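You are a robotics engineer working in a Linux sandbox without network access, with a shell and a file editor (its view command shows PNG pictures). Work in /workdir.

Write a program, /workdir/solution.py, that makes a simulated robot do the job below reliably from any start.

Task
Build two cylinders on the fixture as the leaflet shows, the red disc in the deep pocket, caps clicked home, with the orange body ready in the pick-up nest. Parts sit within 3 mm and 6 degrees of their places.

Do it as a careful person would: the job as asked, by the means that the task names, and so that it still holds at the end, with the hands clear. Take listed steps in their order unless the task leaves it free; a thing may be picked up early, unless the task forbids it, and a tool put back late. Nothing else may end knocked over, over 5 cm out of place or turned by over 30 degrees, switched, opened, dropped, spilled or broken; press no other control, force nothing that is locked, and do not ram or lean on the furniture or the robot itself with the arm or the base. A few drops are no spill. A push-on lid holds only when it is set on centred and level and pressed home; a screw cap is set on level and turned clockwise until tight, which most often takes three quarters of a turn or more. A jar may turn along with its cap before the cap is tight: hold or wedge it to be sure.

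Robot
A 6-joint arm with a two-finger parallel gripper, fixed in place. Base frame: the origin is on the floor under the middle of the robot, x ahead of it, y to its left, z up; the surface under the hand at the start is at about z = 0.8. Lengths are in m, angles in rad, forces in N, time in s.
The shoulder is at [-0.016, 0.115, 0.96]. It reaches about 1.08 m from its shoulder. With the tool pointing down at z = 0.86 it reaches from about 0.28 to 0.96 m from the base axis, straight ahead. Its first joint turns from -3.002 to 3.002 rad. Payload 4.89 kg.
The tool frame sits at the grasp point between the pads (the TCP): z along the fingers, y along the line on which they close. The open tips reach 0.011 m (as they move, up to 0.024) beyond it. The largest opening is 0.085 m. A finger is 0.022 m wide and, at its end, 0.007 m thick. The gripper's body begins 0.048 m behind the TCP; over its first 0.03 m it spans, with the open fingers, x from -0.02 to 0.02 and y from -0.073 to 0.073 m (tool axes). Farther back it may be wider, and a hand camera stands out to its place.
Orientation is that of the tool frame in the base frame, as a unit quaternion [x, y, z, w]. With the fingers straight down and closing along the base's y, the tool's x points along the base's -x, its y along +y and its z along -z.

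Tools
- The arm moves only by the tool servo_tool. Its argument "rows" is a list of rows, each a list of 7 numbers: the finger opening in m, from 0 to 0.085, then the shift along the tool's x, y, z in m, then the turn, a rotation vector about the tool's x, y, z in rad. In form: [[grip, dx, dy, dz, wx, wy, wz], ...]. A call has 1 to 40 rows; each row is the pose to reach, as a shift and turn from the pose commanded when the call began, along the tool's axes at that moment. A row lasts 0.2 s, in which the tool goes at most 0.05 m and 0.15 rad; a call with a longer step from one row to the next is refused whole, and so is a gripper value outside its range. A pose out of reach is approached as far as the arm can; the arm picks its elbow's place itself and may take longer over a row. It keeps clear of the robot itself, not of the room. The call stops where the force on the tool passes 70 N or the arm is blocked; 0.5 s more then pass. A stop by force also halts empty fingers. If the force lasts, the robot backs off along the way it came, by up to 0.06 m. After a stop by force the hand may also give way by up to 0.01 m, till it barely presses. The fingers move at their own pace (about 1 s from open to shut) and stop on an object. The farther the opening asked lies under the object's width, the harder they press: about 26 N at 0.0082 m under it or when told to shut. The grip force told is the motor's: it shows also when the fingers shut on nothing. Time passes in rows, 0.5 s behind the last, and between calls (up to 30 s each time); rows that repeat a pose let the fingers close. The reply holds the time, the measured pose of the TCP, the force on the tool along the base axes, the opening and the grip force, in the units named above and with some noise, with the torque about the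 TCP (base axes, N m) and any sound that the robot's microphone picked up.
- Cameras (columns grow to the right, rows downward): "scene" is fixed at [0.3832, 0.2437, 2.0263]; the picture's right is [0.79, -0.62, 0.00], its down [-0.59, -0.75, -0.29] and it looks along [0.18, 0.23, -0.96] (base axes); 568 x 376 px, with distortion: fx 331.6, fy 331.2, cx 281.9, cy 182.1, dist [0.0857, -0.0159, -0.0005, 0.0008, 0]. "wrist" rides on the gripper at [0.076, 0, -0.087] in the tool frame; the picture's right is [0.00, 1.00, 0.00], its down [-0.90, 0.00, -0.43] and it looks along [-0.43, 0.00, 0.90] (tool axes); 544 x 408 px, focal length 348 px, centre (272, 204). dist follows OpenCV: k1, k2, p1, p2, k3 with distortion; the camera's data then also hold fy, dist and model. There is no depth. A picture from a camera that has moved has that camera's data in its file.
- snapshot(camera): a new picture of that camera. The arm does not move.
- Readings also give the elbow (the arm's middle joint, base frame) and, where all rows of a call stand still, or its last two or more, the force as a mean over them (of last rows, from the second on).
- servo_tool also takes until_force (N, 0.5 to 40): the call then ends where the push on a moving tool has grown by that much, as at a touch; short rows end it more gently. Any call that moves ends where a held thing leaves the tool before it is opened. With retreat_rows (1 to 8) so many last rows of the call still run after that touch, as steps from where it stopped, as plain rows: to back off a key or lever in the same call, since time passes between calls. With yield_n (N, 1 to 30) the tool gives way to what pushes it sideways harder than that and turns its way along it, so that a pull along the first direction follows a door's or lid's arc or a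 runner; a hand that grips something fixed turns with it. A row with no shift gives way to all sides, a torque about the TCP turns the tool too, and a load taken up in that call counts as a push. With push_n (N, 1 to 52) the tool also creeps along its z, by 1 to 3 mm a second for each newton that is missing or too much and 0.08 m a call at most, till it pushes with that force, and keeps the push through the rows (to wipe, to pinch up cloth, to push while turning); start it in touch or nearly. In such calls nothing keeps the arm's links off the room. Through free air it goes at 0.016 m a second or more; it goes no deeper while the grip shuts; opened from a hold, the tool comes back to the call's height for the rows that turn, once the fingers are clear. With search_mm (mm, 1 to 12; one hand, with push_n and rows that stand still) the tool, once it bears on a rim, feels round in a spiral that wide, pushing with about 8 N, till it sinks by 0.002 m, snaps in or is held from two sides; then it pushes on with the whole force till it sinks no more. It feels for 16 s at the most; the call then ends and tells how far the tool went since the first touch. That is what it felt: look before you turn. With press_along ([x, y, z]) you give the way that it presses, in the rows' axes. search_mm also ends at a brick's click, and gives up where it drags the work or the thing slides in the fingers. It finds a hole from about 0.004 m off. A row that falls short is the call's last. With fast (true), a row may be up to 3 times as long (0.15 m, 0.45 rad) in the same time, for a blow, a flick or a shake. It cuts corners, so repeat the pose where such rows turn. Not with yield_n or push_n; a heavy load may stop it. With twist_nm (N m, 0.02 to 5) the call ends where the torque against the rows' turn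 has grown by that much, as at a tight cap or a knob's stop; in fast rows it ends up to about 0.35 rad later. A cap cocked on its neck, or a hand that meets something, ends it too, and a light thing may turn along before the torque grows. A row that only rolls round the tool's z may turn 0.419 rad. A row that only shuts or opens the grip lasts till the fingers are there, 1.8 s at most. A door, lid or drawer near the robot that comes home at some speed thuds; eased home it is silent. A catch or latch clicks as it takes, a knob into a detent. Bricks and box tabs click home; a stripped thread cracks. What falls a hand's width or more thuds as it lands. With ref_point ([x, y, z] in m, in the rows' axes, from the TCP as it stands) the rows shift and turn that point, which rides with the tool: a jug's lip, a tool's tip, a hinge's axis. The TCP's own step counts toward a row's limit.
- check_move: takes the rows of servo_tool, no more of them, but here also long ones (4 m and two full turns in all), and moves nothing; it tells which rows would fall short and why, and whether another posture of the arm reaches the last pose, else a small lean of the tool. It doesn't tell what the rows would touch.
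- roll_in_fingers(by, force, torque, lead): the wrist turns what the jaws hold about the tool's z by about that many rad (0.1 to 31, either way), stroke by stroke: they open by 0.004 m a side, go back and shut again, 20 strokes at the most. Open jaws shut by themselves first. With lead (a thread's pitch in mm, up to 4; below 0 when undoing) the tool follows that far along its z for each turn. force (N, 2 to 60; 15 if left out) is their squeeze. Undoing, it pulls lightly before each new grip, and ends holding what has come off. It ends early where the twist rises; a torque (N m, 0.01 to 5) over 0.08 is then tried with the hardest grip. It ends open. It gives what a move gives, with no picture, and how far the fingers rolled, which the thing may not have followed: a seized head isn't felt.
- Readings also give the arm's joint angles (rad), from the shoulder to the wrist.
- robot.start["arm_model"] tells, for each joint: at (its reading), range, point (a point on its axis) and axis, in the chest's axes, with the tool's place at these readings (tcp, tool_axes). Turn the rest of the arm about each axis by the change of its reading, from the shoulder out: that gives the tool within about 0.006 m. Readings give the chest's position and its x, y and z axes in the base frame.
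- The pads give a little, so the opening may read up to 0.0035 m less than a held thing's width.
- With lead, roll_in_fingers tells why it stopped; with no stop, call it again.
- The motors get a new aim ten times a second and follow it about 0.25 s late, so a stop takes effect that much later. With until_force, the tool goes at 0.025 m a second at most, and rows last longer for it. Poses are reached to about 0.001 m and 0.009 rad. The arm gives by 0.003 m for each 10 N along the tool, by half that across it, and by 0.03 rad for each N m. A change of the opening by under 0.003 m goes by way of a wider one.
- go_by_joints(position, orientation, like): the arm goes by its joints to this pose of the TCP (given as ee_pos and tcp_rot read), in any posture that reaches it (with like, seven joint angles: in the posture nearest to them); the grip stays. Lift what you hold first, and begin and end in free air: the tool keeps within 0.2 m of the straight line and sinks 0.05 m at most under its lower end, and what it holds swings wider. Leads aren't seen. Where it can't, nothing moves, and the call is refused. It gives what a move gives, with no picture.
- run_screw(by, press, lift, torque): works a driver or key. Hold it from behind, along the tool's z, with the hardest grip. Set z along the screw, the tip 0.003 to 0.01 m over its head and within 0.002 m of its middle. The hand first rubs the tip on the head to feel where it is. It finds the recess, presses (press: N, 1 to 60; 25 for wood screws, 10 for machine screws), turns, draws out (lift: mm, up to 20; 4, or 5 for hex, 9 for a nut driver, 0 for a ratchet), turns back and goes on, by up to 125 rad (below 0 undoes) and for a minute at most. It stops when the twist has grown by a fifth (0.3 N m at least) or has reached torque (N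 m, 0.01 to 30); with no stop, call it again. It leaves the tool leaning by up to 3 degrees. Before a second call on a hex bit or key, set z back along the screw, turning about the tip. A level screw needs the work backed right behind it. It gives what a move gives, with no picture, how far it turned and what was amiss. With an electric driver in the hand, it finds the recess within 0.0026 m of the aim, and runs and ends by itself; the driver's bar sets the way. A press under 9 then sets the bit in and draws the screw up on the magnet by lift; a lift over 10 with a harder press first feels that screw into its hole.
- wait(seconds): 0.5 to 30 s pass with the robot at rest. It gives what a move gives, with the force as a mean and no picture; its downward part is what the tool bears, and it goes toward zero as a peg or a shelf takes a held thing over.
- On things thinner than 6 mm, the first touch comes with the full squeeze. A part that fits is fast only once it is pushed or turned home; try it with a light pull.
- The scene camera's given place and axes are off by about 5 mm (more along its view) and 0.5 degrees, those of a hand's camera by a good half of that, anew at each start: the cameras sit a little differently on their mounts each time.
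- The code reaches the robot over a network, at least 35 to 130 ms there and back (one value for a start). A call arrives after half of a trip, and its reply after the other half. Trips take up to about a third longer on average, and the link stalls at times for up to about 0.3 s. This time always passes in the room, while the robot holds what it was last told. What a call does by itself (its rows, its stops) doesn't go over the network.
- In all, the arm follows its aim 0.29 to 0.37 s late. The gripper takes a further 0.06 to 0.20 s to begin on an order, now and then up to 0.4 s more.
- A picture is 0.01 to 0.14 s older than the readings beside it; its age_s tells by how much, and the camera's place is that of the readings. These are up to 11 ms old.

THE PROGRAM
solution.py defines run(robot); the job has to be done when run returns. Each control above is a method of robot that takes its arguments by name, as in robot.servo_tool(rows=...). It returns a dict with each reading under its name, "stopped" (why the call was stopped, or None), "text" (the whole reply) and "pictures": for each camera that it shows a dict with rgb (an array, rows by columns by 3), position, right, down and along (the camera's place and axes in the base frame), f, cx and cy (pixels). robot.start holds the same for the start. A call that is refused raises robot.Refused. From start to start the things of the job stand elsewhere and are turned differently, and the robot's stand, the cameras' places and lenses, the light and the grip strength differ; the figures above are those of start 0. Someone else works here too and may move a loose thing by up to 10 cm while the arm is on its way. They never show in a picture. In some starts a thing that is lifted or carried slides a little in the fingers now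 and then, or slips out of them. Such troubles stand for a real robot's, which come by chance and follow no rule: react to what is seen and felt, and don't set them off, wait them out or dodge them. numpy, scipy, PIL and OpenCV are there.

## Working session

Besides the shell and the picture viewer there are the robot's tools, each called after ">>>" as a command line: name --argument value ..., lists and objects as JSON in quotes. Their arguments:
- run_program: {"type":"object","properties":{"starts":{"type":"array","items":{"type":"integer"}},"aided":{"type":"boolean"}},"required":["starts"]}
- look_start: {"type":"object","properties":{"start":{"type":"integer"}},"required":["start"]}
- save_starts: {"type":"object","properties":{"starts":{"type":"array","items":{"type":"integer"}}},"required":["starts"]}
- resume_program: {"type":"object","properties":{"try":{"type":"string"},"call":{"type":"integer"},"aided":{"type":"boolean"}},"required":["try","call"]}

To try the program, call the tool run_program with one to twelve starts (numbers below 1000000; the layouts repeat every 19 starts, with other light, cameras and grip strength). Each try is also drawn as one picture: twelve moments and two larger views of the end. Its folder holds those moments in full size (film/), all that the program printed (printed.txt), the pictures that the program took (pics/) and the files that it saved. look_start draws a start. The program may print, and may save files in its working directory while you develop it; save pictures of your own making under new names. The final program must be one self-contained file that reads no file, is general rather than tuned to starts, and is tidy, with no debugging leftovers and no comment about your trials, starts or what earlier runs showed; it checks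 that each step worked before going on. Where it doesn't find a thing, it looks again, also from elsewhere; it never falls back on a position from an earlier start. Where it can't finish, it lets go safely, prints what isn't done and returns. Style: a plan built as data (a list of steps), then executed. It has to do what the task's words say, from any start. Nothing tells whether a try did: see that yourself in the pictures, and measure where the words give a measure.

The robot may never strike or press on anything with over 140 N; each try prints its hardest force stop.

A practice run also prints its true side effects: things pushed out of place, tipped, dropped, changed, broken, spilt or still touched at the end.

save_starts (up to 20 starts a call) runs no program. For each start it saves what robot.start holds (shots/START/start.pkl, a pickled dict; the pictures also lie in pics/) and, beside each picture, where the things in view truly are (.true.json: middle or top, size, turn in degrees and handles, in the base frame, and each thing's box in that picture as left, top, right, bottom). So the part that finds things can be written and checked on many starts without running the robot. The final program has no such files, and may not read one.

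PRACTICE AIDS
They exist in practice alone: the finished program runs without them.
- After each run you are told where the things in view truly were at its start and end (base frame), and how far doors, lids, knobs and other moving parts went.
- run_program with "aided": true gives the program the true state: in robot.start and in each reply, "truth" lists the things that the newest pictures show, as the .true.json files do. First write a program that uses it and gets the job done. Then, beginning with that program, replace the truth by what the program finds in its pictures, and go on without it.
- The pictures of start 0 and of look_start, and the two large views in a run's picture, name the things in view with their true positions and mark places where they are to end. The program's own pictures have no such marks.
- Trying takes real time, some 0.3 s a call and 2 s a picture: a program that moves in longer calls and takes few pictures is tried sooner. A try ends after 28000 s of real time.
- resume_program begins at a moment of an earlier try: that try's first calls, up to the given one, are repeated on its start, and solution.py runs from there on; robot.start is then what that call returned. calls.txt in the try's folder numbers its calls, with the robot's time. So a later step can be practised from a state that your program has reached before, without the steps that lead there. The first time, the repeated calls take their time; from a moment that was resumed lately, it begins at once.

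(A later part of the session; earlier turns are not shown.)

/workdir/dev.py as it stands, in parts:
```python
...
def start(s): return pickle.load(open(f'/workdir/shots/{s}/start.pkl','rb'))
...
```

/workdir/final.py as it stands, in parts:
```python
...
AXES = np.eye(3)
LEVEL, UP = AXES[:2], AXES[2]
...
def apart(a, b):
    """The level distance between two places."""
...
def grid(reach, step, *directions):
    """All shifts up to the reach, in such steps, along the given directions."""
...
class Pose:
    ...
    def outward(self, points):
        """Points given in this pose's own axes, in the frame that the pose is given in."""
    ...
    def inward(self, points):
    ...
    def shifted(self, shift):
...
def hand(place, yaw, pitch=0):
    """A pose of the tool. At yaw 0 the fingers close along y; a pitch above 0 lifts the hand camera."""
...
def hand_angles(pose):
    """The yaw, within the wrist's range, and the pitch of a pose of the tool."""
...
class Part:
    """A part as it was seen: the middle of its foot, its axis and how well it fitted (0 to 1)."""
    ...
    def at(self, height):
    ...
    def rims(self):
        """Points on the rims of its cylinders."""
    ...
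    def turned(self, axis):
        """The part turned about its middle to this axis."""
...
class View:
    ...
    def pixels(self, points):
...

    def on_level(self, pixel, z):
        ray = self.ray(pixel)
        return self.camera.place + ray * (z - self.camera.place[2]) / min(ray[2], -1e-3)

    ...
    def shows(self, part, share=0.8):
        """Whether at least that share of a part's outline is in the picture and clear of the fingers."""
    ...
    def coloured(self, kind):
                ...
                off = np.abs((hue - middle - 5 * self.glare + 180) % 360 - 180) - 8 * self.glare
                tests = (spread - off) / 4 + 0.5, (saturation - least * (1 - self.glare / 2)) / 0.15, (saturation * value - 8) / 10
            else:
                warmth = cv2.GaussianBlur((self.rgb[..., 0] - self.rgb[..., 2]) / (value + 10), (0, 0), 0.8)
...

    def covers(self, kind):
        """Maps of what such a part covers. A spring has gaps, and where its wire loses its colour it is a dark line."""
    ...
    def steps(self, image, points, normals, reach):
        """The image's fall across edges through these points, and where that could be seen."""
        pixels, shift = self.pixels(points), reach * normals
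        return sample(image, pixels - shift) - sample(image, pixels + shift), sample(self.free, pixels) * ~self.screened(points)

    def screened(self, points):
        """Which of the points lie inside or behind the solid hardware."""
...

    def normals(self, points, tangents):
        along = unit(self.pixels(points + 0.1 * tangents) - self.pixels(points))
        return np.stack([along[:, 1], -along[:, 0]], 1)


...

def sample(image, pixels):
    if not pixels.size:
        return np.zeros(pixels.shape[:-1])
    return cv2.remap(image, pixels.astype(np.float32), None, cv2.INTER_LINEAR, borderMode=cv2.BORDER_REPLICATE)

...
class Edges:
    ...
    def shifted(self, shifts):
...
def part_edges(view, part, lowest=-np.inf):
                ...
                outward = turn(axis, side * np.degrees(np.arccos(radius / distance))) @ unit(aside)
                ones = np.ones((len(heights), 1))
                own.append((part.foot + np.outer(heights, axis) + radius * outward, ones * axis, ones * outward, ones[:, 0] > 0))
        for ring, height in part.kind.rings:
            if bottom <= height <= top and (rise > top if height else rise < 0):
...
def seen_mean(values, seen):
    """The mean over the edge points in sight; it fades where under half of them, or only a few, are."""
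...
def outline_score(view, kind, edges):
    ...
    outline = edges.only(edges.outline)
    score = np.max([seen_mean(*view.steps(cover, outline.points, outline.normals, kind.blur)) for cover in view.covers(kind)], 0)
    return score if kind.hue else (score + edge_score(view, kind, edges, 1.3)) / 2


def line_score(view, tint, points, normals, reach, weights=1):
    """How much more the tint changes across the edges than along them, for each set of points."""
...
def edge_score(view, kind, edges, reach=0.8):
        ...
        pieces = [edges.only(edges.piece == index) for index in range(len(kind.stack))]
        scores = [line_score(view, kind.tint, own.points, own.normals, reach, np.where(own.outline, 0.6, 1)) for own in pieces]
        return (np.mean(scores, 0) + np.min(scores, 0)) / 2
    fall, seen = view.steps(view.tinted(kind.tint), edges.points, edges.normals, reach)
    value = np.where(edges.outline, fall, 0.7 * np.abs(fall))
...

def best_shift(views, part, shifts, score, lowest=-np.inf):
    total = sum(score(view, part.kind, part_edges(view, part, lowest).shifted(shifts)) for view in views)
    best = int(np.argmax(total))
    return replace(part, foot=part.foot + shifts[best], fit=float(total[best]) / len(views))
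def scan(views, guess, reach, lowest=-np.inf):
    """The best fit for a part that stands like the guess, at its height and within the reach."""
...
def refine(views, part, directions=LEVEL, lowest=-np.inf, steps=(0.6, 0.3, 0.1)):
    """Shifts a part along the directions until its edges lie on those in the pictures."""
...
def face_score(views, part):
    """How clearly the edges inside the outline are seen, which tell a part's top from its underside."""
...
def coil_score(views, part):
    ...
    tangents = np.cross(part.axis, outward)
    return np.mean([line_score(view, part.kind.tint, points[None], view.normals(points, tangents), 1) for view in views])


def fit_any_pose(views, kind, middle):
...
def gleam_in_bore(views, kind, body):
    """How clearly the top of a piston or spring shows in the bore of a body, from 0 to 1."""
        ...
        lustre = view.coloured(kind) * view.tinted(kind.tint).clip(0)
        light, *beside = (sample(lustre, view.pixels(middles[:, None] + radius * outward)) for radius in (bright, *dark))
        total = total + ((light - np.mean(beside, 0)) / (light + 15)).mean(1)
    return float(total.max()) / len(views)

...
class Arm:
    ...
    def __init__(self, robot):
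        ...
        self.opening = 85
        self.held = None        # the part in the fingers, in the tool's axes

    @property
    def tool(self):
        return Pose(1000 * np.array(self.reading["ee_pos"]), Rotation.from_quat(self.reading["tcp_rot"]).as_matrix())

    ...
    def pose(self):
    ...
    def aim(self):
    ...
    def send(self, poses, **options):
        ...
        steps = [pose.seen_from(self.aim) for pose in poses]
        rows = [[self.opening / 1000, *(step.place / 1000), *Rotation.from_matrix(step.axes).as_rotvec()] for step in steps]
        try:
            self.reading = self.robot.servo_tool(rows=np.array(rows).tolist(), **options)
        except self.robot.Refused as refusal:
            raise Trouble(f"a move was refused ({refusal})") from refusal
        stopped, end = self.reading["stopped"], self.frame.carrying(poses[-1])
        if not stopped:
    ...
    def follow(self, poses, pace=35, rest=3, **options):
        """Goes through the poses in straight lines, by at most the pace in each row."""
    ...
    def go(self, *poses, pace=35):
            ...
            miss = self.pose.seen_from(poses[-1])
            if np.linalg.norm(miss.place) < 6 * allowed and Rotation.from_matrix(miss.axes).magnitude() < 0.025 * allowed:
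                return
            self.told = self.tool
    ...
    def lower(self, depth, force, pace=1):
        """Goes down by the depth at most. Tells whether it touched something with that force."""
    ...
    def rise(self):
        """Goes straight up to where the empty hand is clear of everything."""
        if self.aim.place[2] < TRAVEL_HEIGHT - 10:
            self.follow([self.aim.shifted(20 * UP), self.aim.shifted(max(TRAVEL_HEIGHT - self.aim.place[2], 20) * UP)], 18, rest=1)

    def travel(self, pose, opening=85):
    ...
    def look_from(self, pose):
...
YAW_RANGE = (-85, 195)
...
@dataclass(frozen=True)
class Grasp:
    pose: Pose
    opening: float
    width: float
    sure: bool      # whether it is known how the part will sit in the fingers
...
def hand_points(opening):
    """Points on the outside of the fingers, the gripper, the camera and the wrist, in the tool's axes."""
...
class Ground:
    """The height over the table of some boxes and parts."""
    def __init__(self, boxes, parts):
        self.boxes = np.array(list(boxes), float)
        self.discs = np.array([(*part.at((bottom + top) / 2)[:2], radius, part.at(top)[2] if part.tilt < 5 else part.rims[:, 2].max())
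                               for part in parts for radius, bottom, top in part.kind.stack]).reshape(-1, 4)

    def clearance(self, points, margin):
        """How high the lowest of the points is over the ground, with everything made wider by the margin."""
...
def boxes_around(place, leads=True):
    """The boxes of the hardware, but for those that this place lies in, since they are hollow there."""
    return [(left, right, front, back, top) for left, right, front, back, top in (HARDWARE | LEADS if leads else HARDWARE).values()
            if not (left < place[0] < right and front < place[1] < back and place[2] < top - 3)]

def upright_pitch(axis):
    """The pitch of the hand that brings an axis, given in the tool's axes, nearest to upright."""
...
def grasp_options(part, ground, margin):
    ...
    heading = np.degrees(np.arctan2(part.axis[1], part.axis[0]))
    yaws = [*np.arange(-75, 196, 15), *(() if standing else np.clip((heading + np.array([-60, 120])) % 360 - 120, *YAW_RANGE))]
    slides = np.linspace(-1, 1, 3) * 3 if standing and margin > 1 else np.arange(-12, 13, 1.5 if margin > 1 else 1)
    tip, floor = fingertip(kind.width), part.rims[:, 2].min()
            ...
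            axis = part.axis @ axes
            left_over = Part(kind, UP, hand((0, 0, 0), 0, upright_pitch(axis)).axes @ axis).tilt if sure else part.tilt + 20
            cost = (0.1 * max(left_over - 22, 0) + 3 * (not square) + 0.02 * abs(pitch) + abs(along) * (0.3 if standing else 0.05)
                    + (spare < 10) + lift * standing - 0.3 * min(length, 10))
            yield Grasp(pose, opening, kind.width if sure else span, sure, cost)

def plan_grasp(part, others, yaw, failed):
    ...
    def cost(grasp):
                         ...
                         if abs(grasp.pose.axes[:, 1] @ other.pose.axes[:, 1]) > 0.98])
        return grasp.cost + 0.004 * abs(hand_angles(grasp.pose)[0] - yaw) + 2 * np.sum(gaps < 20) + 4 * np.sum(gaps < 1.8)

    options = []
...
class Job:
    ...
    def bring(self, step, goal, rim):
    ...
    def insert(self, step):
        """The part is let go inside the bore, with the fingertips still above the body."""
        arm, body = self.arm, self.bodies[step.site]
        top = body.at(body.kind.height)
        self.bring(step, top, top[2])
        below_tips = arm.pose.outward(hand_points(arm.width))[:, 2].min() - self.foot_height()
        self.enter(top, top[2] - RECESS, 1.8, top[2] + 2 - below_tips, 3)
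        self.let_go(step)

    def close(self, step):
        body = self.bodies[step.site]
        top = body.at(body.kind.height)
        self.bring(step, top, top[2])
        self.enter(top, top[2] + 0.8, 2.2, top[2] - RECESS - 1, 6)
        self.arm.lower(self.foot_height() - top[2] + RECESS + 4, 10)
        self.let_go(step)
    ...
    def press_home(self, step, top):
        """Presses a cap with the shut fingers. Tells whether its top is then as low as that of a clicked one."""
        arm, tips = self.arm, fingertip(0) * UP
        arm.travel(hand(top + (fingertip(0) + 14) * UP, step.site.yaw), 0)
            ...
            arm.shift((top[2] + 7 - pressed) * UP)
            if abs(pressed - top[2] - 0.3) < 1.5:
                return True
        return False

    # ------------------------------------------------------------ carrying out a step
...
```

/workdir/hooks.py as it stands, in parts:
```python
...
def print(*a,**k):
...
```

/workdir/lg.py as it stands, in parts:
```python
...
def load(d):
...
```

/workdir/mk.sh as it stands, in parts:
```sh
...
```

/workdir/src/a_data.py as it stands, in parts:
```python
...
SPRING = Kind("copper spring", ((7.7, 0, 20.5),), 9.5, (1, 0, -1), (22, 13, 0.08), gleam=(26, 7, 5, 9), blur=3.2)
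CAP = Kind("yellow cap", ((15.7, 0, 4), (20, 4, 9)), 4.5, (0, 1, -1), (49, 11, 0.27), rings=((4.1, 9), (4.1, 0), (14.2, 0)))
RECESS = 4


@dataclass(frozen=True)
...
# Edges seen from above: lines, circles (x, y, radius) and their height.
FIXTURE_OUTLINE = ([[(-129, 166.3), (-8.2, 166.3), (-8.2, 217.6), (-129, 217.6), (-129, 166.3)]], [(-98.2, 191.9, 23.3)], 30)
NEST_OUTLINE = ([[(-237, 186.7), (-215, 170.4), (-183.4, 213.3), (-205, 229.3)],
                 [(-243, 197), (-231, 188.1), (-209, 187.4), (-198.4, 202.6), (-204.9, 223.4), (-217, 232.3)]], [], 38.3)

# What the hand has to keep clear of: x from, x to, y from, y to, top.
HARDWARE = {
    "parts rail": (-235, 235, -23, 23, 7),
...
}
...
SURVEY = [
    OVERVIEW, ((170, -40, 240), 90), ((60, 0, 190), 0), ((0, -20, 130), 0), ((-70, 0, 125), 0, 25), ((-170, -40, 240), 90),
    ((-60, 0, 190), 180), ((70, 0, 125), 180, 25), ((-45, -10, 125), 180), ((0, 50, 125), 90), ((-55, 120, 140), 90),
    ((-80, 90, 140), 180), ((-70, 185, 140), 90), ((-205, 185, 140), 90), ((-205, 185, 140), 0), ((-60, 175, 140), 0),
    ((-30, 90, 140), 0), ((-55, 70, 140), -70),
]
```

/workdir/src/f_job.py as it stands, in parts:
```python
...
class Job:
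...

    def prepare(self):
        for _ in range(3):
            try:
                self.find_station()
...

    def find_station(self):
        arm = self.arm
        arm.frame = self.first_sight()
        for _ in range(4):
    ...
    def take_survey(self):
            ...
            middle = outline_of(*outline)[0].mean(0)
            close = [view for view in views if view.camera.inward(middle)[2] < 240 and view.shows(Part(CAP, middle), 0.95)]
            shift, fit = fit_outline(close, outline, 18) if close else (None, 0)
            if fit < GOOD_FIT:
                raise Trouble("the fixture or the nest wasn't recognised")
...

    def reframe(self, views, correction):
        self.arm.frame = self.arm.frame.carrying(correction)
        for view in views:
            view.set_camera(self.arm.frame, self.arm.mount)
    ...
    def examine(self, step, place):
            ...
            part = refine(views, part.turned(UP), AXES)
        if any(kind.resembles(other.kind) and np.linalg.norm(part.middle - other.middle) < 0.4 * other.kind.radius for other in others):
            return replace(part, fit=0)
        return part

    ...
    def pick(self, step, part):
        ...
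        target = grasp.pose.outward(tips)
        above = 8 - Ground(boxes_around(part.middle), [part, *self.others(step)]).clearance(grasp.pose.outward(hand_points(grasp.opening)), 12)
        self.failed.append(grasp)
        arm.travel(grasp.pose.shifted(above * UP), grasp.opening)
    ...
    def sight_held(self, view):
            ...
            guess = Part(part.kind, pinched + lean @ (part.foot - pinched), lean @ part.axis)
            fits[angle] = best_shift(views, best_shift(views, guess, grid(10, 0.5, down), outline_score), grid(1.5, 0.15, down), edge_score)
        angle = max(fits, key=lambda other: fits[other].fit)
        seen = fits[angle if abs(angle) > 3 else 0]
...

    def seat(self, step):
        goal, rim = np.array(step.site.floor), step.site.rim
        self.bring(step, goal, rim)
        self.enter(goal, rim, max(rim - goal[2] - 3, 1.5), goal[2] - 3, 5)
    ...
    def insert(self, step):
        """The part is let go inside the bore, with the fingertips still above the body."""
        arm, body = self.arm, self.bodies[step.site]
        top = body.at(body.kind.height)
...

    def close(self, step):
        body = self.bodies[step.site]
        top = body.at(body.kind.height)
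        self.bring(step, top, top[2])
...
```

```bash
cd /workdir; python - <<'EOF'
def sub(f,a,b):
    f='src/'+f+'.py'; s=open(f).read(); assert s.count(a)==1,(f,a,s.count(a)); open(f,'w').write(s.replace(a,b))
sub('a_data','''(49, 11, 0.27), rings=((4.1, 9), (4.1, 0), (14.2, 0)))
RECESS = 4
''','''(49, 11, 0.27),
           rings=((4.1, 9), (4.1, 0), (14.2, 0)))
RECESS = 4              # how deep a cap sits in a body
''')
sub('a_data','''FIXTURE_OUTLINE = ([[(-129, 166.3), (-8.2, 166.3), (-8.2, 217.6), (-129, 217.6), (-129, 166.3)]], [(-98.2, 191.9, 23.3)], 30)
NEST_OUTLINE = ([[(-237, 186.7), (-215, 170.4), (-183.4, 213.3), (-205, 229.3)],
                 [(-243, 197), (-231, 188.1), (-209, 187.4), (-198.4, 202.6), (-204.9, 223.4), (-217, 232.3)]], [], 38.3)
''','''FIXTURE_OUTLINE = ([[(-129, 166.3), (-8.2, 166.3), (-8.2, 217.6), (-129, 217.6), (-129, 166.3)]],
                   [(-98.2, 191.9, 23.3)], DEEP.rim)
NEST_OUTLINE = ([[(-237, 186.7), (-215, 170.4), (-183.4, 213.3), (-205, 229.3)],
                 [(-243, 197), (-231, 188.1), (-209, 187.4), (-198.4, 202.6), (-204.9, 223.4), (-217, 232.3)]],
                [], NEST.rim)
''')
sub('a_data','''    OVERVIEW, ((170, -40, 240), 90), ((60, 0, 190), 0), ((0, -20, 130), 0), ((-70, 0, 125), 0, 25), ((-170, -40, 240), 90),
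    ((-60, 0, 190), 180), ((70, 0, 125), 180, 25), ((-45, -10, 125), 180), ((0, 50, 125), 90), ((-55, 120, 140), 90),
    ((-80, 90, 140), 180), ((-70, 185, 140), 90), ((-205, 185, 140), 90), ((-205, 185, 140), 0), ((-60, 175, 140), 0),
    ((-30, 90, 140), 0), ((-55, 70, 140), -70),
]
''','''    OVERVIEW, ((170, -40, 240), 90), ((60, 0, 190), 0), ((0, -20, 130), 0), ((-70, 0, 125), 0, 25),
    ((-170, -40, 240), 90), ((-60, 0, 190), 180), ((70, 0, 125), 180, 25), ((-45, -10, 125), 180),
    ((0, 50, 125), 90), ((-55, 120, 140), 90), ((-80, 90, 140), 180), ((-70, 185, 140), 90), ((-205, 185, 140), 90),
    ((-205, 185, 140), 0), ((-60, 175, 140), 0), ((-30, 90, 140), 0), ((-55, 70, 140), -70),
]

''')
sub('b_see','''                tests = (spread - off) / 4 + 0.5, (saturation - least * (1 - self.glare / 2)) / 0.15, (saturation * value - 8) / 10
''','''                vivid = saturation - least * (1 - self.glare / 2)
                tests = (spread - off) / 4 + 0.5, vivid / 0.15, (saturation * value - 8) / 10
''')
sub('b_see','''        return sample(image, pixels - shift) - sample(image, pixels + shift), sample(self.free, pixels) * ~self.screened(points)
''','''        fall = sample(image, pixels - shift) - sample(image, pixels + shift)
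        return fall, sample(self.free, pixels) * ~self.screened(points)
''')
sub('b_see','''                ones = np.ones((len(heights), 1))
                own.append((part.foot + np.outer(heights, axis) + radius * outward, ones * axis, ones * outward, ones[:, 0] > 0))
''','''                points, ones = part.foot + np.outer(heights, axis) + radius * outward, np.ones((len(heights), 1))
                own.append((points, ones * axis, ones * outward, np.ones(len(points), bool)))
''')
sub('b_see','''    score = np.max([seen_mean(*view.steps(cover, outline.points, outline.normals, kind.blur)) for cover in view.covers(kind)], 0)
''','''    score = np.max([seen_mean(*view.steps(cover, outline.points, outline.normals, kind.blur))
                    for cover in view.covers(kind)], 0)
''')
sub('b_see','''        scores = [line_score(view, kind.tint, own.points, own.normals, reach, np.where(own.outline, 0.6, 1)) for own in pieces]
''','''        scores = [line_score(view, kind.tint, own.points, own.normals, reach, np.where(own.outline, 0.6, 1))
                  for own in pieces]
''')
sub('b_see','''def best_shift(views, part, shifts, score, lowest=-np.inf):
''','''def best_shift(views, part, shifts, score, lowest=-np.inf):
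    """The part moved by that one of the shifts which scores best over the views."""
''')
sub('b_see','''def sample(image, pixels):
''','''def sample(image, pixels):
    """The image's values at a table of pixels."""
''')
sub('b_see','''    def on_level(self, pixel, z):
''','''    def on_level(self, pixel, z):
        """The place at the height z that a pixel shows."""
''')
sub('b_see','''    def normals(self, points, tangents):
''','''    def normals(self, points, tangents):
        """The directions in the picture across edges with these points and tangents."""
''')
sub('c_find','''    return np.mean([line_score(view, part.kind.tint, points[None], view.normals(points, tangents), 1) for view in views])
''','''    return np.mean([line_score(view, part.kind.tint, points[None], view.normals(points, tangents), 1)
                    for view in views])
''')
sub('c_find','''        light, *beside = (sample(lustre, view.pixels(middles[:, None] + radius * outward)) for radius in (bright, *dark))
''','''        light, *beside = (sample(lustre, view.pixels(middles[:, None] + radius * outward))
                          for radius in (bright, *dark))
''')
sub('d_arm','''        rows = [[self.opening / 1000, *(step.place / 1000), *Rotation.from_matrix(step.axes).as_rotvec()] for step in steps]
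''','''        rows = [[self.opening / 1000, *(step.place / 1000), *Rotation.from_matrix(step.axes).as_rotvec()]
                for step in steps]
''')
sub('d_arm','''            if np.linalg.norm(miss.place) < 6 * allowed and Rotation.from_matrix(miss.axes).magnitude() < 0.025 * allowed:
''','''            if max(np.linalg.norm(miss.place) / 6, Rotation.from_matrix(miss.axes).magnitude() / 0.025) < allowed:
''')
sub('d_arm','''        if self.aim.place[2] < TRAVEL_HEIGHT - 10:
            self.follow([self.aim.shifted(20 * UP), self.aim.shifted(max(TRAVEL_HEIGHT - self.aim.place[2], 20) * UP)], 18, rest=1)
''','''        way = TRAVEL_HEIGHT - self.aim.place[2]
        if way > 10:
            self.follow([self.aim.shifted(20 * UP), self.aim.shifted(max(way, 20) * UP)], 18, rest=1)
''')
sub('e_grasp','''        self.discs = np.array([(*part.at((bottom + top) / 2)[:2], radius, part.at(top)[2] if part.tilt < 5 else part.rims[:, 2].max())
''','''        self.discs = np.array([(*part.at((bottom + top) / 2)[:2], radius,
                                part.at(top)[2] if part.tilt < 5 else part.rims[:, 2].max())
''')
sub('e_grasp','''    return [(left, right, front, back, top) for left, right, front, back, top in (HARDWARE | LEADS if leads else HARDWARE).values()
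''','''    boxes = HARDWARE | LEADS if leads else HARDWARE
    return [(left, right, front, back, top) for left, right, front, back, top in boxes.values()
''')
sub('e_grasp','''    yaws = [*np.arange(-75, 196, 15), *(() if standing else np.clip((heading + np.array([-60, 120])) % 360 - 120, *YAW_RANGE))]
''','''    lengthwise = () if standing else np.clip((heading + np.array([-60, 120])) % 360 - 120, *YAW_RANGE)
    yaws = [*np.arange(-75, 196, 15), *lengthwise]
''')
sub('e_grasp','''            left_over = Part(kind, UP, hand((0, 0, 0), 0, upright_pitch(axis)).axes @ axis).tilt if sure else part.tilt + 20
            cost = (0.1 * max(left_over - 22, 0) + 3 * (not square) + 0.02 * abs(pitch) + abs(along) * (0.3 if standing else 0.05)
                    + (spare < 10) + lift * standing - 0.3 * min(length, 10))
''','''            righted = Part(kind, UP, hand((0, 0, 0), 0, upright_pitch(axis)).axes @ axis)
            tilt_left = righted.tilt if sure else part.tilt + 20
            cost = (0.1 * max(tilt_left - 22, 0) + 3 * (not square) + 0.02 * abs(pitch)
                    + abs(along) * (0.3 if standing else 0.05) + (spare < 10) + lift * standing - 0.3 * min(length, 10))
''')
sub('e_grasp','''        return grasp.cost + 0.004 * abs(hand_angles(grasp.pose)[0] - yaw) + 2 * np.sum(gaps < 20) + 4 * np.sum(gaps < 1.8)
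''','''        off_yaw = abs(hand_angles(grasp.pose)[0] - yaw)
        return grasp.cost + 0.004 * off_yaw + 2 * np.sum(gaps < 20) + 4 * np.sum(gaps < 1.8)
''')
sub('e_grasp','''class Grasp:
''','''class Grasp:
    """A pose of the tool at a part, the opening on the way there and the width that the fingers will meet."""

''')
sub('f_job','''            close = [view for view in views if view.camera.inward(middle)[2] < 240 and view.shows(Part(CAP, middle), 0.95)]
''','''            close = [view for view in views
                     if view.camera.inward(middle)[2] < 240 and view.shows(Part(CAP, middle), 0.95)]
''')
sub('f_job','''        if any(kind.resembles(other.kind) and np.linalg.norm(part.middle - other.middle) < 0.4 * other.kind.radius for other in others):
''','''        if any(kind.resembles(other.kind) and np.linalg.norm(part.middle - other.middle) < 0.4 * other.kind.radius
               for other in others):
''')
sub('f_job','''        above = 8 - Ground(boxes_around(part.middle), [part, *self.others(step)]).clearance(grasp.pose.outward(hand_points(grasp.opening)), 12)
''','''        ground = Ground(boxes_around(part.middle), [part, *self.others(step)])
        above = 8 - ground.clearance(grasp.pose.outward(hand_points(grasp.opening)), 12)
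''')
sub('f_job','''            fits[angle] = best_shift(views, best_shift(views, guess, grid(10, 0.5, down), outline_score), grid(1.5, 0.15, down), edge_score)
''','''            rough = best_shift(views, guess, grid(10, 0.5, down), outline_score)
            fits[angle] = best_shift(views, rough, grid(1.5, 0.15, down), edge_score)
''')
sub('f_job','''    def seat(self, step):
''','''    def seat(self, step):
        """Sets a body down on the floor of its site."""
''')
sub('f_job','''        """The part is let go inside the bore, with the fingertips still above the body."""
''','''        """Lets a piston or spring go inside the bore, with the fingertips still above the body."""
''')
sub('f_job','''    def close(self, step):
''','''    def close(self, step):
        """Sets a cap into the body's recess. It is pressed home when it is checked."""
''')
sub('f_job','''    def prepare(self):
''','''    def prepare(self):
        """Finds the station and its parts."""
''')
sub('f_job','''    def find_station(self):
''','''    def find_station(self):
        """Brings the hand over the station and takes its frame from there."""
''')
sub('f_job','''    def reframe(self, views, correction):
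''','''    def reframe(self, views, correction):
        """Corrects the station's frame, for the arm and for the views."""
''')
EOF
sed -n '/checking/,/def press_home/p' src/f_job.py
```

```text
    # ------------------------------------------------------------ checking

    def is_done(self, step):
        """Looks whether the step's part is in its place. A cap is also pressed home and felt."""
        site, kind, body = step.site, step.kind, self.bodies.get(step.site)
        if self.arm.held or step not in self.strayed or apart(self.parts[step].foot, site.floor) > 45:
            return False
        if step.action == "insert":
            views = [self.arm.look_from(hand(body.foot + (47, -14, TRAVEL_HEIGHT - body.foot[2]), 0)), *self.inspect(body.middle, (90,))]
            seen = refine(views, body, LEVEL, site.rim)
            if seen.fit < 0.2:
                self.start_over(step)
                return self.is_done(step)
            if seen.fit < 0.45 or gleam_in_bore(views, kind, body) < 0.3:
                return False
            self.bodies[site] = seen
            self.parts[step] = Part(kind, body.at(2))
            return True
        foot = body.at(body.kind.height - RECESS) if body else np.array(site.floor)
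        lowest = foot[2] + RECESS - 0.5 if body else site.rim
        views = self.inspect(foot, (90, 0))
        part = refine(views, scan(views, Part(kind, foot), 4, lowest), AXES, lowest)
        if part.fit < 0.45 or apart(part.foot, foot) > 2.2 or abs(part.foot[2] - foot[2]) > (4.5 if body else 2):
            return False
        if step in self.fallen and face_score(views, part) < face_score(views, part.turned(-UP)):
            return False
        if body and not self.press_home(step, foot + kind.height * UP):
            return False
        self.parts[step] = replace(part, foot=np.append(part.foot[:2], foot[2]))
        self.bodies.setdefault(site, self.parts[step])
        return True

    def press_home(self, step, top):
```

```bash
cd /workdir; python - <<'EOF'
f='src/f_job.py'; s=open(f).read()
a=s.index('    def is_done(self, step):'); b=s.index('    def press_home(')
s=s[:a]+'''    def is_done(self, step):
        """Whether the step's part has been brought to its site and is seen to be in its place."""
        if self.arm.held or step not in self.strayed or apart(self.parts[step].foot, step.site.floor) > 45:
            return False
        return self.is_in_bore(step) if step.action == "insert" else self.is_seated(step)

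    def is_in_bore(self, step):
        """Looks into the body, which has to be in its place still, for the top of a piston or spring."""
        site, body = step.site, self.bodies[step.site]
        beside = np.append(body.foot[:2] + (47, -14), TRAVEL_HEIGHT)
        views = [self.arm.look_from(hand(beside, 0)), *self.inspect(body.middle, (90,))]
        seen = refine(views, body, LEVEL, site.rim)
        if seen.fit < 0.2:
            self.start_over(step)
            return self.is_done(step)
        if seen.fit < 0.45 or gleam_in_bore(views, step.kind, body) < 0.3:
            return False
        self.bodies[site] = seen
        self.parts[step] = Part(step.kind, body.at(2))
        return True

    def is_seated(self, step):
        """Looks whether a body stands on its site's floor, or a cap on its body. A cap is also pressed home."""
        site, kind, body = step.site, step.kind, self.bodies.get(step.site)
        foot = body.at(body.kind.height - RECESS) if body else np.array(site.floor)
        lowest = foot[2] + RECESS - 0.5 if body else site.rim
        views = self.inspect(foot, (90, 0))
        part = refine(views, scan(views, Part(kind, foot), 4, lowest), AXES, lowest)
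        if part.fit < 0.45 or apart(part.foot, foot) > 2.2 or abs(part.foot[2] - foot[2]) > (4.5 if body else 2):
            return False
        if step in self.fallen and face_score(views, part) < face_score(views, part.turned(-UP)):
            return False
        if body and not self.press_home(step, foot + kind.height * UP):
            return False
        self.parts[step] = replace(part, foot=np.append(part.foot[:2], foot[2]))
        self.bodies.setdefault(site, self.parts[step])
        return True

'''+s[b:]
open(f,'w').write(s)
EOF
./mk.sh; awk 'length>120 {print FILENAME":"FNR": "$0}' src/*.py
python - <<'EOF'
import ast,re
src=open('/workdir/final.py').read(); t=ast.parse(src)
names=[n.name for n in ast.walk(t) if isinstance(n,(ast.FunctionDef,ast.ClassDef))]+[x.id for n in t.body if isinstance(n,ast.Assign) for tt in n.targets for x in ast.walk(tt) if isinstance(x,ast.Name)]+[a.asname or a.name for n in t.body if isinstance(n,(ast.Import,ast.ImportFrom)) for a in n.names]
print('unused',[n for n in names if len(re.findall(r'\b'+n+r'\b',src))<2])
for fn in ast.walk(t):
    if isinstance(fn,ast.FunctionDef):
        st={x.id for x in ast.walk(fn) if isinstance(x,ast.Name) and isinstance(x.ctx,ast.Store)}|{a.arg for a in fn.args.args}
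        ld={x.id for x in ast.walk(fn) if isinstance(x,ast.Name) and isinstance(x.ctx,ast.Load)}
        if st-ld-{'_','self'}: print(fn.name,st-ld)
import builtins
g={}; exec(src,g)
for fn in ast.walk(t):
    if isinstance(fn,ast.FunctionDef):
        st={x.id for x in ast.walk(fn) if isinstance(x,ast.Name) and isinstance(x.ctx,ast.Store)}|{a.arg for x in ast.walk(fn) if isinstance(x,ast.arguments) for a in x.args+[y for y in (x.vararg,x.kwarg) if y]}|{x.name for x in ast.walk(fn) if isinstance(x,(ast.FunctionDef,ast.ExceptHandler))}
        ld={x.id for x in ast.walk(fn) if isinstance(x,ast.Name) and isinstance(x.ctx,ast.Load)}
        u=[n for n in ld-st if n not in g and not hasattr(builtins,n)]
        if u: print('free',fn.name,u)
EOF
grep -h "heard" runs/021_*/trace.txt | sed 's/_run_code\///; s/  */ /g' | awk '{print $2}' | sort | uniq -c; grep -h "press_home/lower" runs/021_start10[0-3]/trace.txt | sed 's/  */ /g' | cut -c1-200
```

```text
1459 final.py
unused ['__str__']
free merit ['kind', 'views']
free go ['pace']
free cost ['failed', 'yaw']
free misses ['views', 'spread', 'tops', 'sightings', 'frame', 'parts']
     16 close/lower/shift
      8 press_home/lower/shift
147 press_home/lower/shift t 256.0 [-97.1 192.3 68.2] [-0.1 -0.3] F [0.3 0.1 2. ] w 0.1 stopped in row 20: the force o 
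257 press_home/lower/shift t 457.3 [-50.7 190.8 81.1] [ 0.1 -0.2] F [-3.5 -1.2 19.2] w 0.0 
144 press_home/lower/shift t 254.2 [-98.6 192.4 69. ] [ 0.3 -0.2] F [ 0.5 -0.9 3.3] w 0.2 stopped in row 21: the force o 
243 press_home/lower/shift t 442.2 [-48.8 194. 81.9] [ 0.5 -0.2] F [-1.8 -1.1 3.2] w 0.0 stopped in row 21: the force o 
185 press_home/lower/shift t 333.1 [-97.8 191.7 68.3] [ 0.4 -0.2] F [0.2 0.2 2.3] w 0.0 stopped in row 21: the force o ['heard: snap']
452 press_home/lower/shift t 866.3 [-49.9 191.8 81.3] [ 0.4 -0. ] F [-0.1 0.2 2.4] w 0.0 stopped in row 20: the force o 
145 press_home/lower/shift t 254.8 [-98.2 192.2 68.8] [-0.1 0. ] F [-0.1 -0.8 2.6] w 0.0 stopped in row 18: the force o 
400 press_home/lower/shift t 773.0 [-49.9 191.4 81.7] [0.1 0. ] F [-0.1 0. 2.7] w 0.0 stopped in row 20: the force o 
```

```bash
cd /workdir; grep -ho "heard: [a-z, ]*" runs/*/trace.txt | sort | uniq -c; for r in runs/01[4-9]_* runs/02[0-3]_*; do [ -f $r/trace.txt ] && echo "$(grep -c 'heard: snap' $r/trace.txt)/$(grep -c 'press_home -> True' $r/trace.txt)/$(grep -c 'press_home -> False' $r/trace.txt)"; done | sort | uniq -c; grep -h "heard: snap" runs/*/trace.txt | awk '{print $2}' | sed 's/_run_code\///' | sort | uniq -c; python - <<'EOF'
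import pickle,glob
s=pickle.load(open(sorted(glob.glob('/workdir/shots/*/start.pkl'))[0],'rb')); print(list(s))
EOF
grep -m3 -i "heard\|snap" runs/021_start102/calls.txt | cut -c1-300
```

```text
     69 heard: snap
     22 0/0/0
      1 1/1/0
     31 2/2/0
     37 close/lower/shift
      1 let_go/release/grip
     31 press_home/lower/shift
['stopped', 'text', 'time_s', 'ee_pos', 'tcp_rot', 'contact_force', 'ft_torque', 'width', 'grasp_force', 'joint angles', 'elbow', 'chest position', 'chest axes', 'pictures', 'arm_model']
2 1.6 s snapshot
3 1.7 s snapshot
5 6.0 s snapshot
```

```bash
cd /workdir; python - <<'EOF'
import glob,re,numpy as np
v=[]
for f in sorted(glob.glob('runs/*/trace.txt')):
    for l in open(f):
        if 'press_home/lower' in l:
            z=float(re.search(r'\[([^\]]*)\]',l).group(1).split()[2]); F=float(re.search(r'F \[([^\]]*)\]',l).group(1).split()[2])
            v.append((z-(67.65 if z<75 else 80.65),F,f[5:17],'heard' in l))
a=np.array([x[0] for x in v]); print(len(a),a.mean(),a.std(),np.sort(a).round(2))
print([x for x in v if x[0]>1.4 or x[0]<0])
EOF
grep -h -B6 -A3 "let_go/release/grip.*heard" runs/*/trace.txt | sed 's/_run_code\///; s/  */ /g' | cut -c1-200
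```

```text
69 0.9891304347826028 0.2509214273371498 [0.45 0.55 0.55 0.65 0.65 0.65 0.65 0.65 0.65 0.75 0.75 0.75 0.75 0.75
 0.75 0.85 0.85 0.85 0.85 0.85 0.85 0.85 0.85 0.85 0.85 0.85 0.85 0.95
 0.95 0.95 0.95 0.95 0.95 0.95 0.95 0.95 0.95 0.95 1.05 1.05 1.05 1.05
 1.05 1.05 1.05 1.05 1.05 1.15 1.15 1.15 1.15 1.15 1.15 1.15 1.15 1.25
 1.25 1.25 1.25 1.25 1.25 1.35 1.35 1.35 1.35 1.45 1.45 1.45 1.75]
[(1.75, 2.3, '015_start10/', False), (1.4499999999999886, 3.4, '019_start36/', False), (1.4499999999999886, 2.0, '021_start104', False), (1.4499999999999886, 0.5, '021_start110', True)]
547 enter/settle/shift t 1059.9 [-98. 191.5 69.3] [0.2 0.2] foot [-97.8 191.5 42.2] F [ 0.1 0.1 -0.4] w 39.9 
548 enter/settle/shift t 1061.2 [-99.1 191.8 69.5] [0.2 0.2] foot [-98.9 191.9 42.4] F [-0.1 -0. -0.2] w 39.9 
549 enter/settle/shift t 1062.4 [-98.5 192.8 69.5] [0.2 0.2] foot [-98.3 192.9 42.4] F [ 0. 0.1 -0.2] w 39.9 
550 enter/settle/shift t 1063.7 [-98.5 192.8 69.4] [0.2 0.2] foot [-98.3 192.9 42.3] F [-0.1 -0.2 -0. ] w 39.9 
551 enter/lower/shift t 1066.6 [-97.7 192.2 63.4] [0.2 0.2] foot [-97.5 192.2 36.3] F [-0.3 -0.3 5.7] w 39.9 
552 close/lower/shift t 1068.9 [-98. 192.4 63.2] [0.2 0.1] foot [-97.8 192.6 36.1] F [-1.6 -2.7 12. ] w 39.9 
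553 let_go/release/grip t 1071.0 [-98.2 192.2 62.6] [0.2 0.2] F [-0.1 -0.2 0.2] w 48.3 ['heard: snap']
555 travel/_go/go t 1074.3 [-97.4 191.9 126. ] [0.2 0.2] F [0.1 0. 0.1] w 85.0 
556 look is_done/inspect/look_from [-97.4 191.9 126. ] | red disc [-98.4 192.3 26.1] t0 | copper s [-97.7 193. 22.1] t0 | yellow p [-98.4 192.3 41.1] t0 | wide whi [-70.3 154. 9.1] t0
557 travel/_go/go t 1078.3 [-97. 192.3 125.4] [90.2 -0.3] F [ 0.1 0.1 -0.1] w 85.0 
```

```bash
cd /workdir; f=$(grep -l "let_go/release/grip.*heard" runs/*/trace.txt); echo $f; cat $(dirname $f)/printed.txt | tail -12; python - <<'EOF'
def sub(f,a,b):
    f='src/'+f+'.py'; s=open(f).read(); assert s.count(a)==1,(f,a,s.count(a)); open(f,'w').write(s.replace(a,b))
sub('d_arm','''in the tool's axes

    @property
    def tool''','''in the tool's axes
        self.clicked = False    # whether a cap was heard to click home

    @property
    def tool''')
sub('d_arm','''        stopped, end = self.reading["stopped"]''','''        self.clicked |= "heard: snap" in self.reading["text"]
        stopped, end = self.reading["stopped"]''')
sub('f_job','''        body = self.bodies[step.site]
        top = body.at(body.kind.height)
        self.bring(step, top, top[2])
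        self.enter(top, top[2] + 0.8, 2.2, top[2] - RECESS - 1, 6)
        self.arm.lower(''','''        arm, body = self.arm, self.bodies[step.site]
        top = body.at(body.kind.height)
        self.bring(step, top, top[2])
        arm.clicked = False
        self.enter(top, top[2] + 0.8, 2.2, top[2] - RECESS - 1, 6)
        arm.lower(''')
sub('f_job','''        """Presses a cap with the shut fingers. Tells whether its top is then as low as that of a clicked one."""
''','''        """Presses a cap with the shut fingers, harder until it has clicked. Tells whether it then sits low enough."""
''')
sub('f_job','''            if abs(pressed - top[2] - 0.3) < 1.5:
                return True
        return False
''','''            home = abs(pressed - top[2] - 1) < 1.5
            if home and arm.clicked:
                break
        return home
''')
EOF
./mk.sh; sed -n '/def press_home/,/return home/p' final.py
```

```text
runs/015_start10/trace.txt
Trouble: the fingers didn't close on the yellow cap as expected.
The yellow cap has fallen over and is stood up again.
Trouble: DROP green body at [-50.5 178.3  77.8].
Trouble: DROP narrow brass piston at [-50.2  20.6  96.3].
Trouble: DROP copper spring at [-50.1  41.2  95.5].
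Trouble: DROP yellow cap at [-50.1  41.2  88.4].
The yellow cap has fallen over and is stood up again.
Trouble: the fingers didn't close on the yellow cap as expected.
The yellow cap has fallen over and is stood up again.
The yellow cap has fallen over and is stood up again.
Trouble: DROP orange body at [-75.   20.6 116.5].
The job is done.
1463 final.py
    def press_home(self, step, top):
        """Presses a cap with the shut fingers, harder until it has clicked. Tells whether it then sits low enough."""
        arm, tips = self.arm, fingertip(0) * UP
        arm.travel(hand(top + (fingertip(0) + 14) * UP, step.site.yaw), 0)
        arm.grip(0)
        for force in (20, 30, 38):
            arm.settle(tips, top + 7 * UP, 1)
            arm.lower(20, force)
            pressed = arm.pose.outward(tips)[2]
            arm.shift((top[2] + 7 - pressed) * UP)
            home = abs(pressed - top[2] - 1) < 1.5
            if home and arm.clicked:
                break
        return home
```

```bash
cd /workdir; grep ">>>" runs/015_start10/trace.txt | head -30 | cut -c1-140; grep -n "gleam" runs/015_start10/trace.txt | head -20
```

```text
62 >>> Done: red disc to the deep pocket.
74 >>> Trouble: DROP wide white piston at [-75.  165.   82.6].
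158 >>> The wide white piston has fallen over and is stood up again.
165 >>> Trouble: the fingers didn't close on the wide white piston as expected.
187 >>> The wide white piston has fallen over and is stood up again.
187 >>> Trouble: the fingers can't get at the wide white piston.
209 >>> The wide white piston has fallen over and is stood up again.
209 >>> Trouble: the fingers can't get at the wide white piston.
231 >>> The wide white piston has fallen over and is stood up again.
231 >>> Trouble: the fingers can't get at the wide white piston.
330 >>> The wide white piston has fallen over and is stood up again.
338 >>> Trouble: the fingers didn't close on the wide white piston as expected.
360 >>> The wide white piston has fallen over and is stood up again.
360 >>> Trouble: the fingers can't get at the wide white piston.
360 >>> FAILED wide white piston to the deep pocket
360 >>> Done: wide white piston to the deep pocket.
372 >>> Trouble: DROP copper spring at [-75.  144.4  80.5].
446 >>> Done: copper spring to the deep pocket.
459 >>> Trouble: DROP yellow cap at [-75.  165.   74.5].
484 >>> The yellow cap has fallen over and is stood up again.
493 >>> Trouble: the fingers didn't close on the yellow cap as expected.
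514 >>> The yellow cap has fallen over and is stood up again.
563 >>> Done: yellow cap to the deep pocket.
576 >>> Trouble: DROP green body at [-50.5 178.3  77.8].
630 >>> Done: green body to the shallow pocket.
642 >>> Trouble: DROP narrow brass piston at [-50.2  20.6  96.3].
685 >>> Done: narrow brass piston to the shallow pocket.
698 >>> Trouble: DROP copper spring at [-50.1  41.2  95.5].
755 >>> Done: copper spring to the shallow pocket.
766 >>> Trouble: DROP yellow cap at [-50.1  41.2  88.4].
93:79     gleam_in_bore -> 0.00 
468:377     gleam_in_bore -> 0.00 
549:446     gleam_in_bore -> 0.44 
836:685     gleam_in_bore -> 0.75 
924:755     gleam_in_bore -> 0.56 
```

```bash
cd /workdir; cat > t45.py <<'EOF'
import glob,re,sys,numpy as np,collections
np.set_printoptions(precision=2,suppress=True,linewidth=200)
D=collections.defaultdict(list)
SITES={'deep':(-98.2,191.8,14),'sh':(-50.5,191.7,27),'nest':(-222.5,209.6,29.4)}
for f in sorted(sum([glob.glob(f'runs/{p}_*/trace.txt') for p in sys.argv[1:]],[])):
    L=open(f).read().split('\n'); last=None; body={}
    for i,l in enumerate(L):
        nxt=' '.join(L[i+1:i+2])
        if 'gleam_in_bore' in l:
            g=float(l.split('->')[1].split()[0]); m=re.search(r'Done: (\w+ \w+)',nxt)
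            D['gleam '+(m.group(1) if m else 'no')].append(g)
            if m: D['bodyfit'].append(float(re.search(r'fit ([\d.-]+)',L[i-1]).group(1)))
        elif 'calibrate ->' in l: D['miss'].append(float(re.findall(r'[\d.]+',l.split('>]')[-1])[0]))
        elif 'fit_outline ->' in l:
            n=re.findall(r'-?[\d.]+',l.split('->')[1]); k='fix' if last!='fix' else 'nest'; last=k; D['outline '+k].append(float(n[3])); D['outline shift '+k].append(np.hypot(float(n[0]),float(n[1])))
        elif 'refine <' in l:
            m=re.search(r'<(.{1,6}) \[(.*?)\].*fit ([\d.-]+)',l); p=np.array(eval(m.group(2))); fit=float(m.group(3))
            if 'locate ->' in nxt:
                D['locate fit '+m.group(1)].append(fit); q=np.array(eval(re.search(r'\[(.*?)\]',nxt).group(1))); D['locate dz'].append(p[2]-q[2])
            elif 'Done' in nxt:
                s=min(SITES.values(),key=lambda s:np.hypot(*(p-s)[:2])); body[s]=p; D['seat fit'].append(fit); D['seat xy'].append(np.hypot(*(p-s)[:2])); D['seat dz'].append(p[2]-s[2])
            elif m.group(1)=='yellow' and any('press_home' in x for x in L[i+1:i+6]):
                s=min(SITES.values(),key=lambda s:np.hypot(*(p-s)[:2])); D['cap fit'].append(fit); D['cap xy'].append(np.hypot(*(p-body.get(s,s))[:2])); D['cap dz'].append(p[2]-s[2]-21)
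        elif 'plan_grasp ->' in l: gw=float(re.search(r' w (\d+)',l).group(1)); sure='True' in l
        elif 'pick/grip' in l and sure and 'pick/grip' not in L[i-2]: D[f'width {gw}'].append(float(re.search(r' w ([\d.]+)',l).group(1))-gw)
        elif 'share_in_colour' in l: D['share'].append(float(l.split('->')[1].split()[0]))
for k in sorted(D):
    a=np.sort(D[k]); print(f'{k:22s} n={len(a):3d} low',a[:4],'med %.2f'%np.median(a),'high',a[-4:])
EOF
python t45.py 019 020 021 022 023 024
```

```text
bodyfit                n= 95 low [0.79 0.84 0.85 0.85] med 0.95 high [0.99 0.99 0.99 1.  ]
cap dz                 n= 42 low [-0.9 -0.4 -0.3 -0.2] med 0.30 high [3. 3. 3. 3.]
cap fit                n= 42 low [0.9  0.9  0.9  0.91] med 0.98 high [1. 1. 1. 1.]
cap xy                 n= 42 low [0.   0.14 0.2  0.2 ] med 0.72 high [1.62 1.65 1.7  1.89]
gleam copper spring    n= 49 low [0.42 0.45 0.48 0.49] med 0.54 high [0.59 0.59 0.59 0.59]
gleam narrow brass     n= 25 low [0.66 0.68 0.68 0.69] med 0.75 high [0.79 0.79 0.81 0.83]
gleam no               n= 35 low [-0.05 -0.03  0.    0.  ] med 0.00 high [0.12 0.14 0.73 0.75]
gleam wide white       n= 21 low [0.69 0.7  0.71 0.72] med 0.73 high [0.77 0.77 0.77 0.77]
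locate dz              n=215 low [-1.1 -0.8 -0.7 -0.7] med 0.20 high [1.7 1.7 1.8 2.4]
locate fit copper      n= 50 low [0.96 0.98 0.99 0.99] med 1.00 high [1. 1. 1. 1.]
locate fit green       n= 25 low [0.96 0.97 0.97 0.97] med 0.98 high [0.99 0.99 0.99 0.99]
locate fit narrow      n= 25 low [0.74 0.82 0.86 0.87] med 0.98 high [0.99 0.99 1.   1.  ]
locate fit orange      n= 21 low [0.93 0.93 0.94 0.94] med 0.97 high [0.98 0.98 0.98 0.99]
locate fit red di      n= 28 low [0.89 0.91 0.92 0.92] med 0.94 high [0.98 0.98 0.98 0.98]
locate fit wide w      n= 24 low [0.68 0.69 0.69 0.7 ] med 0.76 high [0.81 0.82 0.82 0.85]
locate fit yellow      n= 42 low [0.93 0.94 0.94 0.95] med 0.98 high [1. 1. 1. 1.]
miss                   n= 28 low [0.08 0.1  0.1  0.1 ] med 0.12 high [0.14 0.15 0.15 0.15]
outline fix            n= 28 low [0.77 0.78 0.78 0.79] med 0.81 high [0.83 0.83 0.83 0.83]
outline nest           n= 28 low [0.77 0.79 0.79 0.8 ] med 0.82 high [0.84 0.84 0.86 0.86]
outline shift fix      n= 28 low [0.41 0.45 1.02 1.12] med 3.30 high [5.85 6.12 6.26 7.67]
outline shift nest     n= 28 low [0.5  0.64 0.76 1.44] med 3.55 high [5.66 6.13 7.21 7.22]
seat dz                n= 74 low [-0.8 -0.8 -0.7 -0.7] med -0.20 high [0.2 0.3 0.4 0.4]
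seat fit               n= 74 low [0.89 0.92 0.92 0.92] med 0.97 high [0.99 0.99 0.99 1.  ]
seat xy                n= 74 low [0.1 0.1 0.1 0.1] med 0.54 high [1.28 1.44 1.75 2.1 ]
share                  n= 36 low [0. 0. 0. 0.] med 0.55 high [0.7  0.71 0.71 0.72]
width 15.0             n=101 low [0.3 0.4 0.4 0.4] med 0.90 high [1.2 1.3 1.3 1.3]
width 40.0             n=242 low [-39.9 -39.9  -0.8  -0.7] med -0.10 high [ 2.  12.2 12.2 15.6]
width 8.0              n= 90 low [-0.5 -0.3 -0.3 -0.3] med 0.00 high [0.2 0.2 0.2 0.2]
```

```bash
cd /workdir; python - <<'EOF'
s=open('t45.py').read()
s=s.replace("D['seat xy'].append","D['seat xy %d'%s[0]].append").replace("            if 'locate ->' in nxt:","            if 'gleam' in nxt and fit>.45: body[min(SITES.values(),key=lambda s:np.hypot(*(p-s)[:2]))]=p\n            if 'locate ->' in nxt:")
s=s.replace("D['seat fit'].append(fit);","D['seat fit'].append(fit); D['seat dx %d'%s[0]].append(p[0]-s[0]); D['seat dy %d'%s[0]].append(p[1]-s[1]);")
open('t45.py','w').write(s)
EOF
python t45.py 014 015 019 020 021 022 023 024 | grep "seat\|cap "; grep -h "pick/grip" runs/02[0-4]*/trace.txt runs/019*/trace.txt | awk '{for(i=1;i<=NF;i++) if($i=="w") print $(i+1)}' | awk '$1>41' | sort -n | tr '\n' ' '
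```

```text
41.5 41.6 42.0 52.2 52.2 55.6 Traceback (most recent call last):
  File "/workdir/t45.py", line 12, in <module>
    if m: D['bodyfit'].append(float(re.search(r'fit ([\d.-]+)',L[i-1]).group(1)))
                                    ^^^^^^^^^^^^^^^^^^^^^^^^^^^^^^^^^^^^^^^^
AttributeError: 'NoneType' object has no attribute 'group'
```

```bash
cd /workdir; sed -i "s/if m: D\['bodyfit'\]/if m and 'fit' in L[i-1]: D['bodyfit']/" t45.py; python t45.py 014 015 019 020 021 022 023 024 | grep "seat\|cap "; for f in runs/02[0-4]*/trace.txt runs/019*/trace.txt; do grep -H -B12 -A2 "pick/grip.* w 4[12]\.[0-9]" $f | grep "pick/grip\|plan_grasp\|>>>" | sed 's/  */ /g' | cut -c1-170; done
```

```text
cap dz                 n= 63 low [-0.9 -0.7 -0.4 -0.3] med 0.50 high [3. 3. 3. 3.]
cap fit                n= 63 low [0.9  0.9  0.9  0.91] med 0.99 high [1. 1. 1. 1.]
cap xy                 n= 63 low [0.1  0.1  0.14 0.14] med 0.45 high [1.12 1.34 1.46 1.63]
seat dx -222           n= 31 low [-0.9 -0.9 -0.8 -0.8] med 0.00 high [0.7 0.8 0.8 1. ]
seat dx -50            n= 35 low [-1.  -0.7 -0.5 -0.4] med 0.10 high [0.6 0.6 0.6 0.8]
seat dx -98            n= 40 low [-0.8 -0.5 -0.5 -0.5] med -0.10 high [0.5 0.7 0.7 0.9]
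seat dy -222           n= 31 low [-1.2 -1.  -0.7 -0.7] med -0.20 high [0.9 1.1 1.5 2.1]
seat dy -50            n= 35 low [-0.8 -0.8 -0.6 -0.5] med 0.10 high [0.6 0.6 0.6 0.8]
seat dy -98            n= 40 low [-0.6 -0.5 -0.5 -0.4] med 0.20 high [0.7 0.7 0.8 0.8]
seat dz                n=106 low [-0.8 -0.8 -0.7 -0.7] med -0.20 high [0.2 0.3 0.4 0.4]
seat fit               n=106 low [0.89 0.92 0.92 0.92] med 0.97 high [0.99 1.   1.   1.  ]
seat xy -222           n= 31 low [0.1  0.28 0.3  0.32] med 0.71 high [1.28 1.44 1.75 2.1 ]
seat xy -50            n= 35 low [0.1  0.1  0.1  0.14] med 0.51 high [0.81 0.85 0.89 1.04]
seat xy -98            n= 40 low [0.  0.1 0.1 0.1] med 0.54 high [0.81 0.86 0.89 1.08]
runs/021_start106/trace.txt-201 >>> The green body has fallen over and is stood up again.
runs/021_start106/trace.txt-201 plan_grasp -> <grasp [-47.6 40.2 35.2] [-60. 0.] op 55 w 40 sure True cost -3.0> 
runs/021_start106/trace.txt:210 _run_code/pick/grip t 391.7 [-47.4 39.9 35.8] [-60.3 -0.2] F [-0.2 -0.4 1.6] w 42.0 
runs/021_start106/trace.txt-211 _run_code/pick/grip t 393.6 [-47.5 39.8 35.3] [-60.3 -0.2] F [-0.1 -0.2 0.2] w 55.6 
runs/021_start106/trace.txt-211 >>> Trouble: the fingers didn't close on the green body as expected.
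runs/021_start106/trace.txt-233 >>> The green body has fallen over and is stood up again.
runs/021_start106/trace.txt-233 plan_grasp -> <grasp [-47.2 40.6 35.2] [-75. 0.] op 53 w 40 sure True cost -3.0> 
runs/021_start106/trace.txt:239 _run_code/pick/grip t 458.0 [-46.8 40.8 34.8] [-75.4 -0.3] F [ 0. -0.1 0.2] w 41.6 
runs/019_start33/trace.txt-487 >>> The green body has fallen over and is stood up again.
runs/019_start33/trace.txt-487 plan_grasp -> <grasp [-47.8 40. 35.2] [-75. 0.] op 55 w 40 sure True cost -3.0> 
runs/019_start33/trace.txt:495 _perform2/pick/grip t 1007.1 [-47.2 40.2 35.9] [-75.1 0.2] F [-0.2 -0.9 1.5] w 41.5 
```

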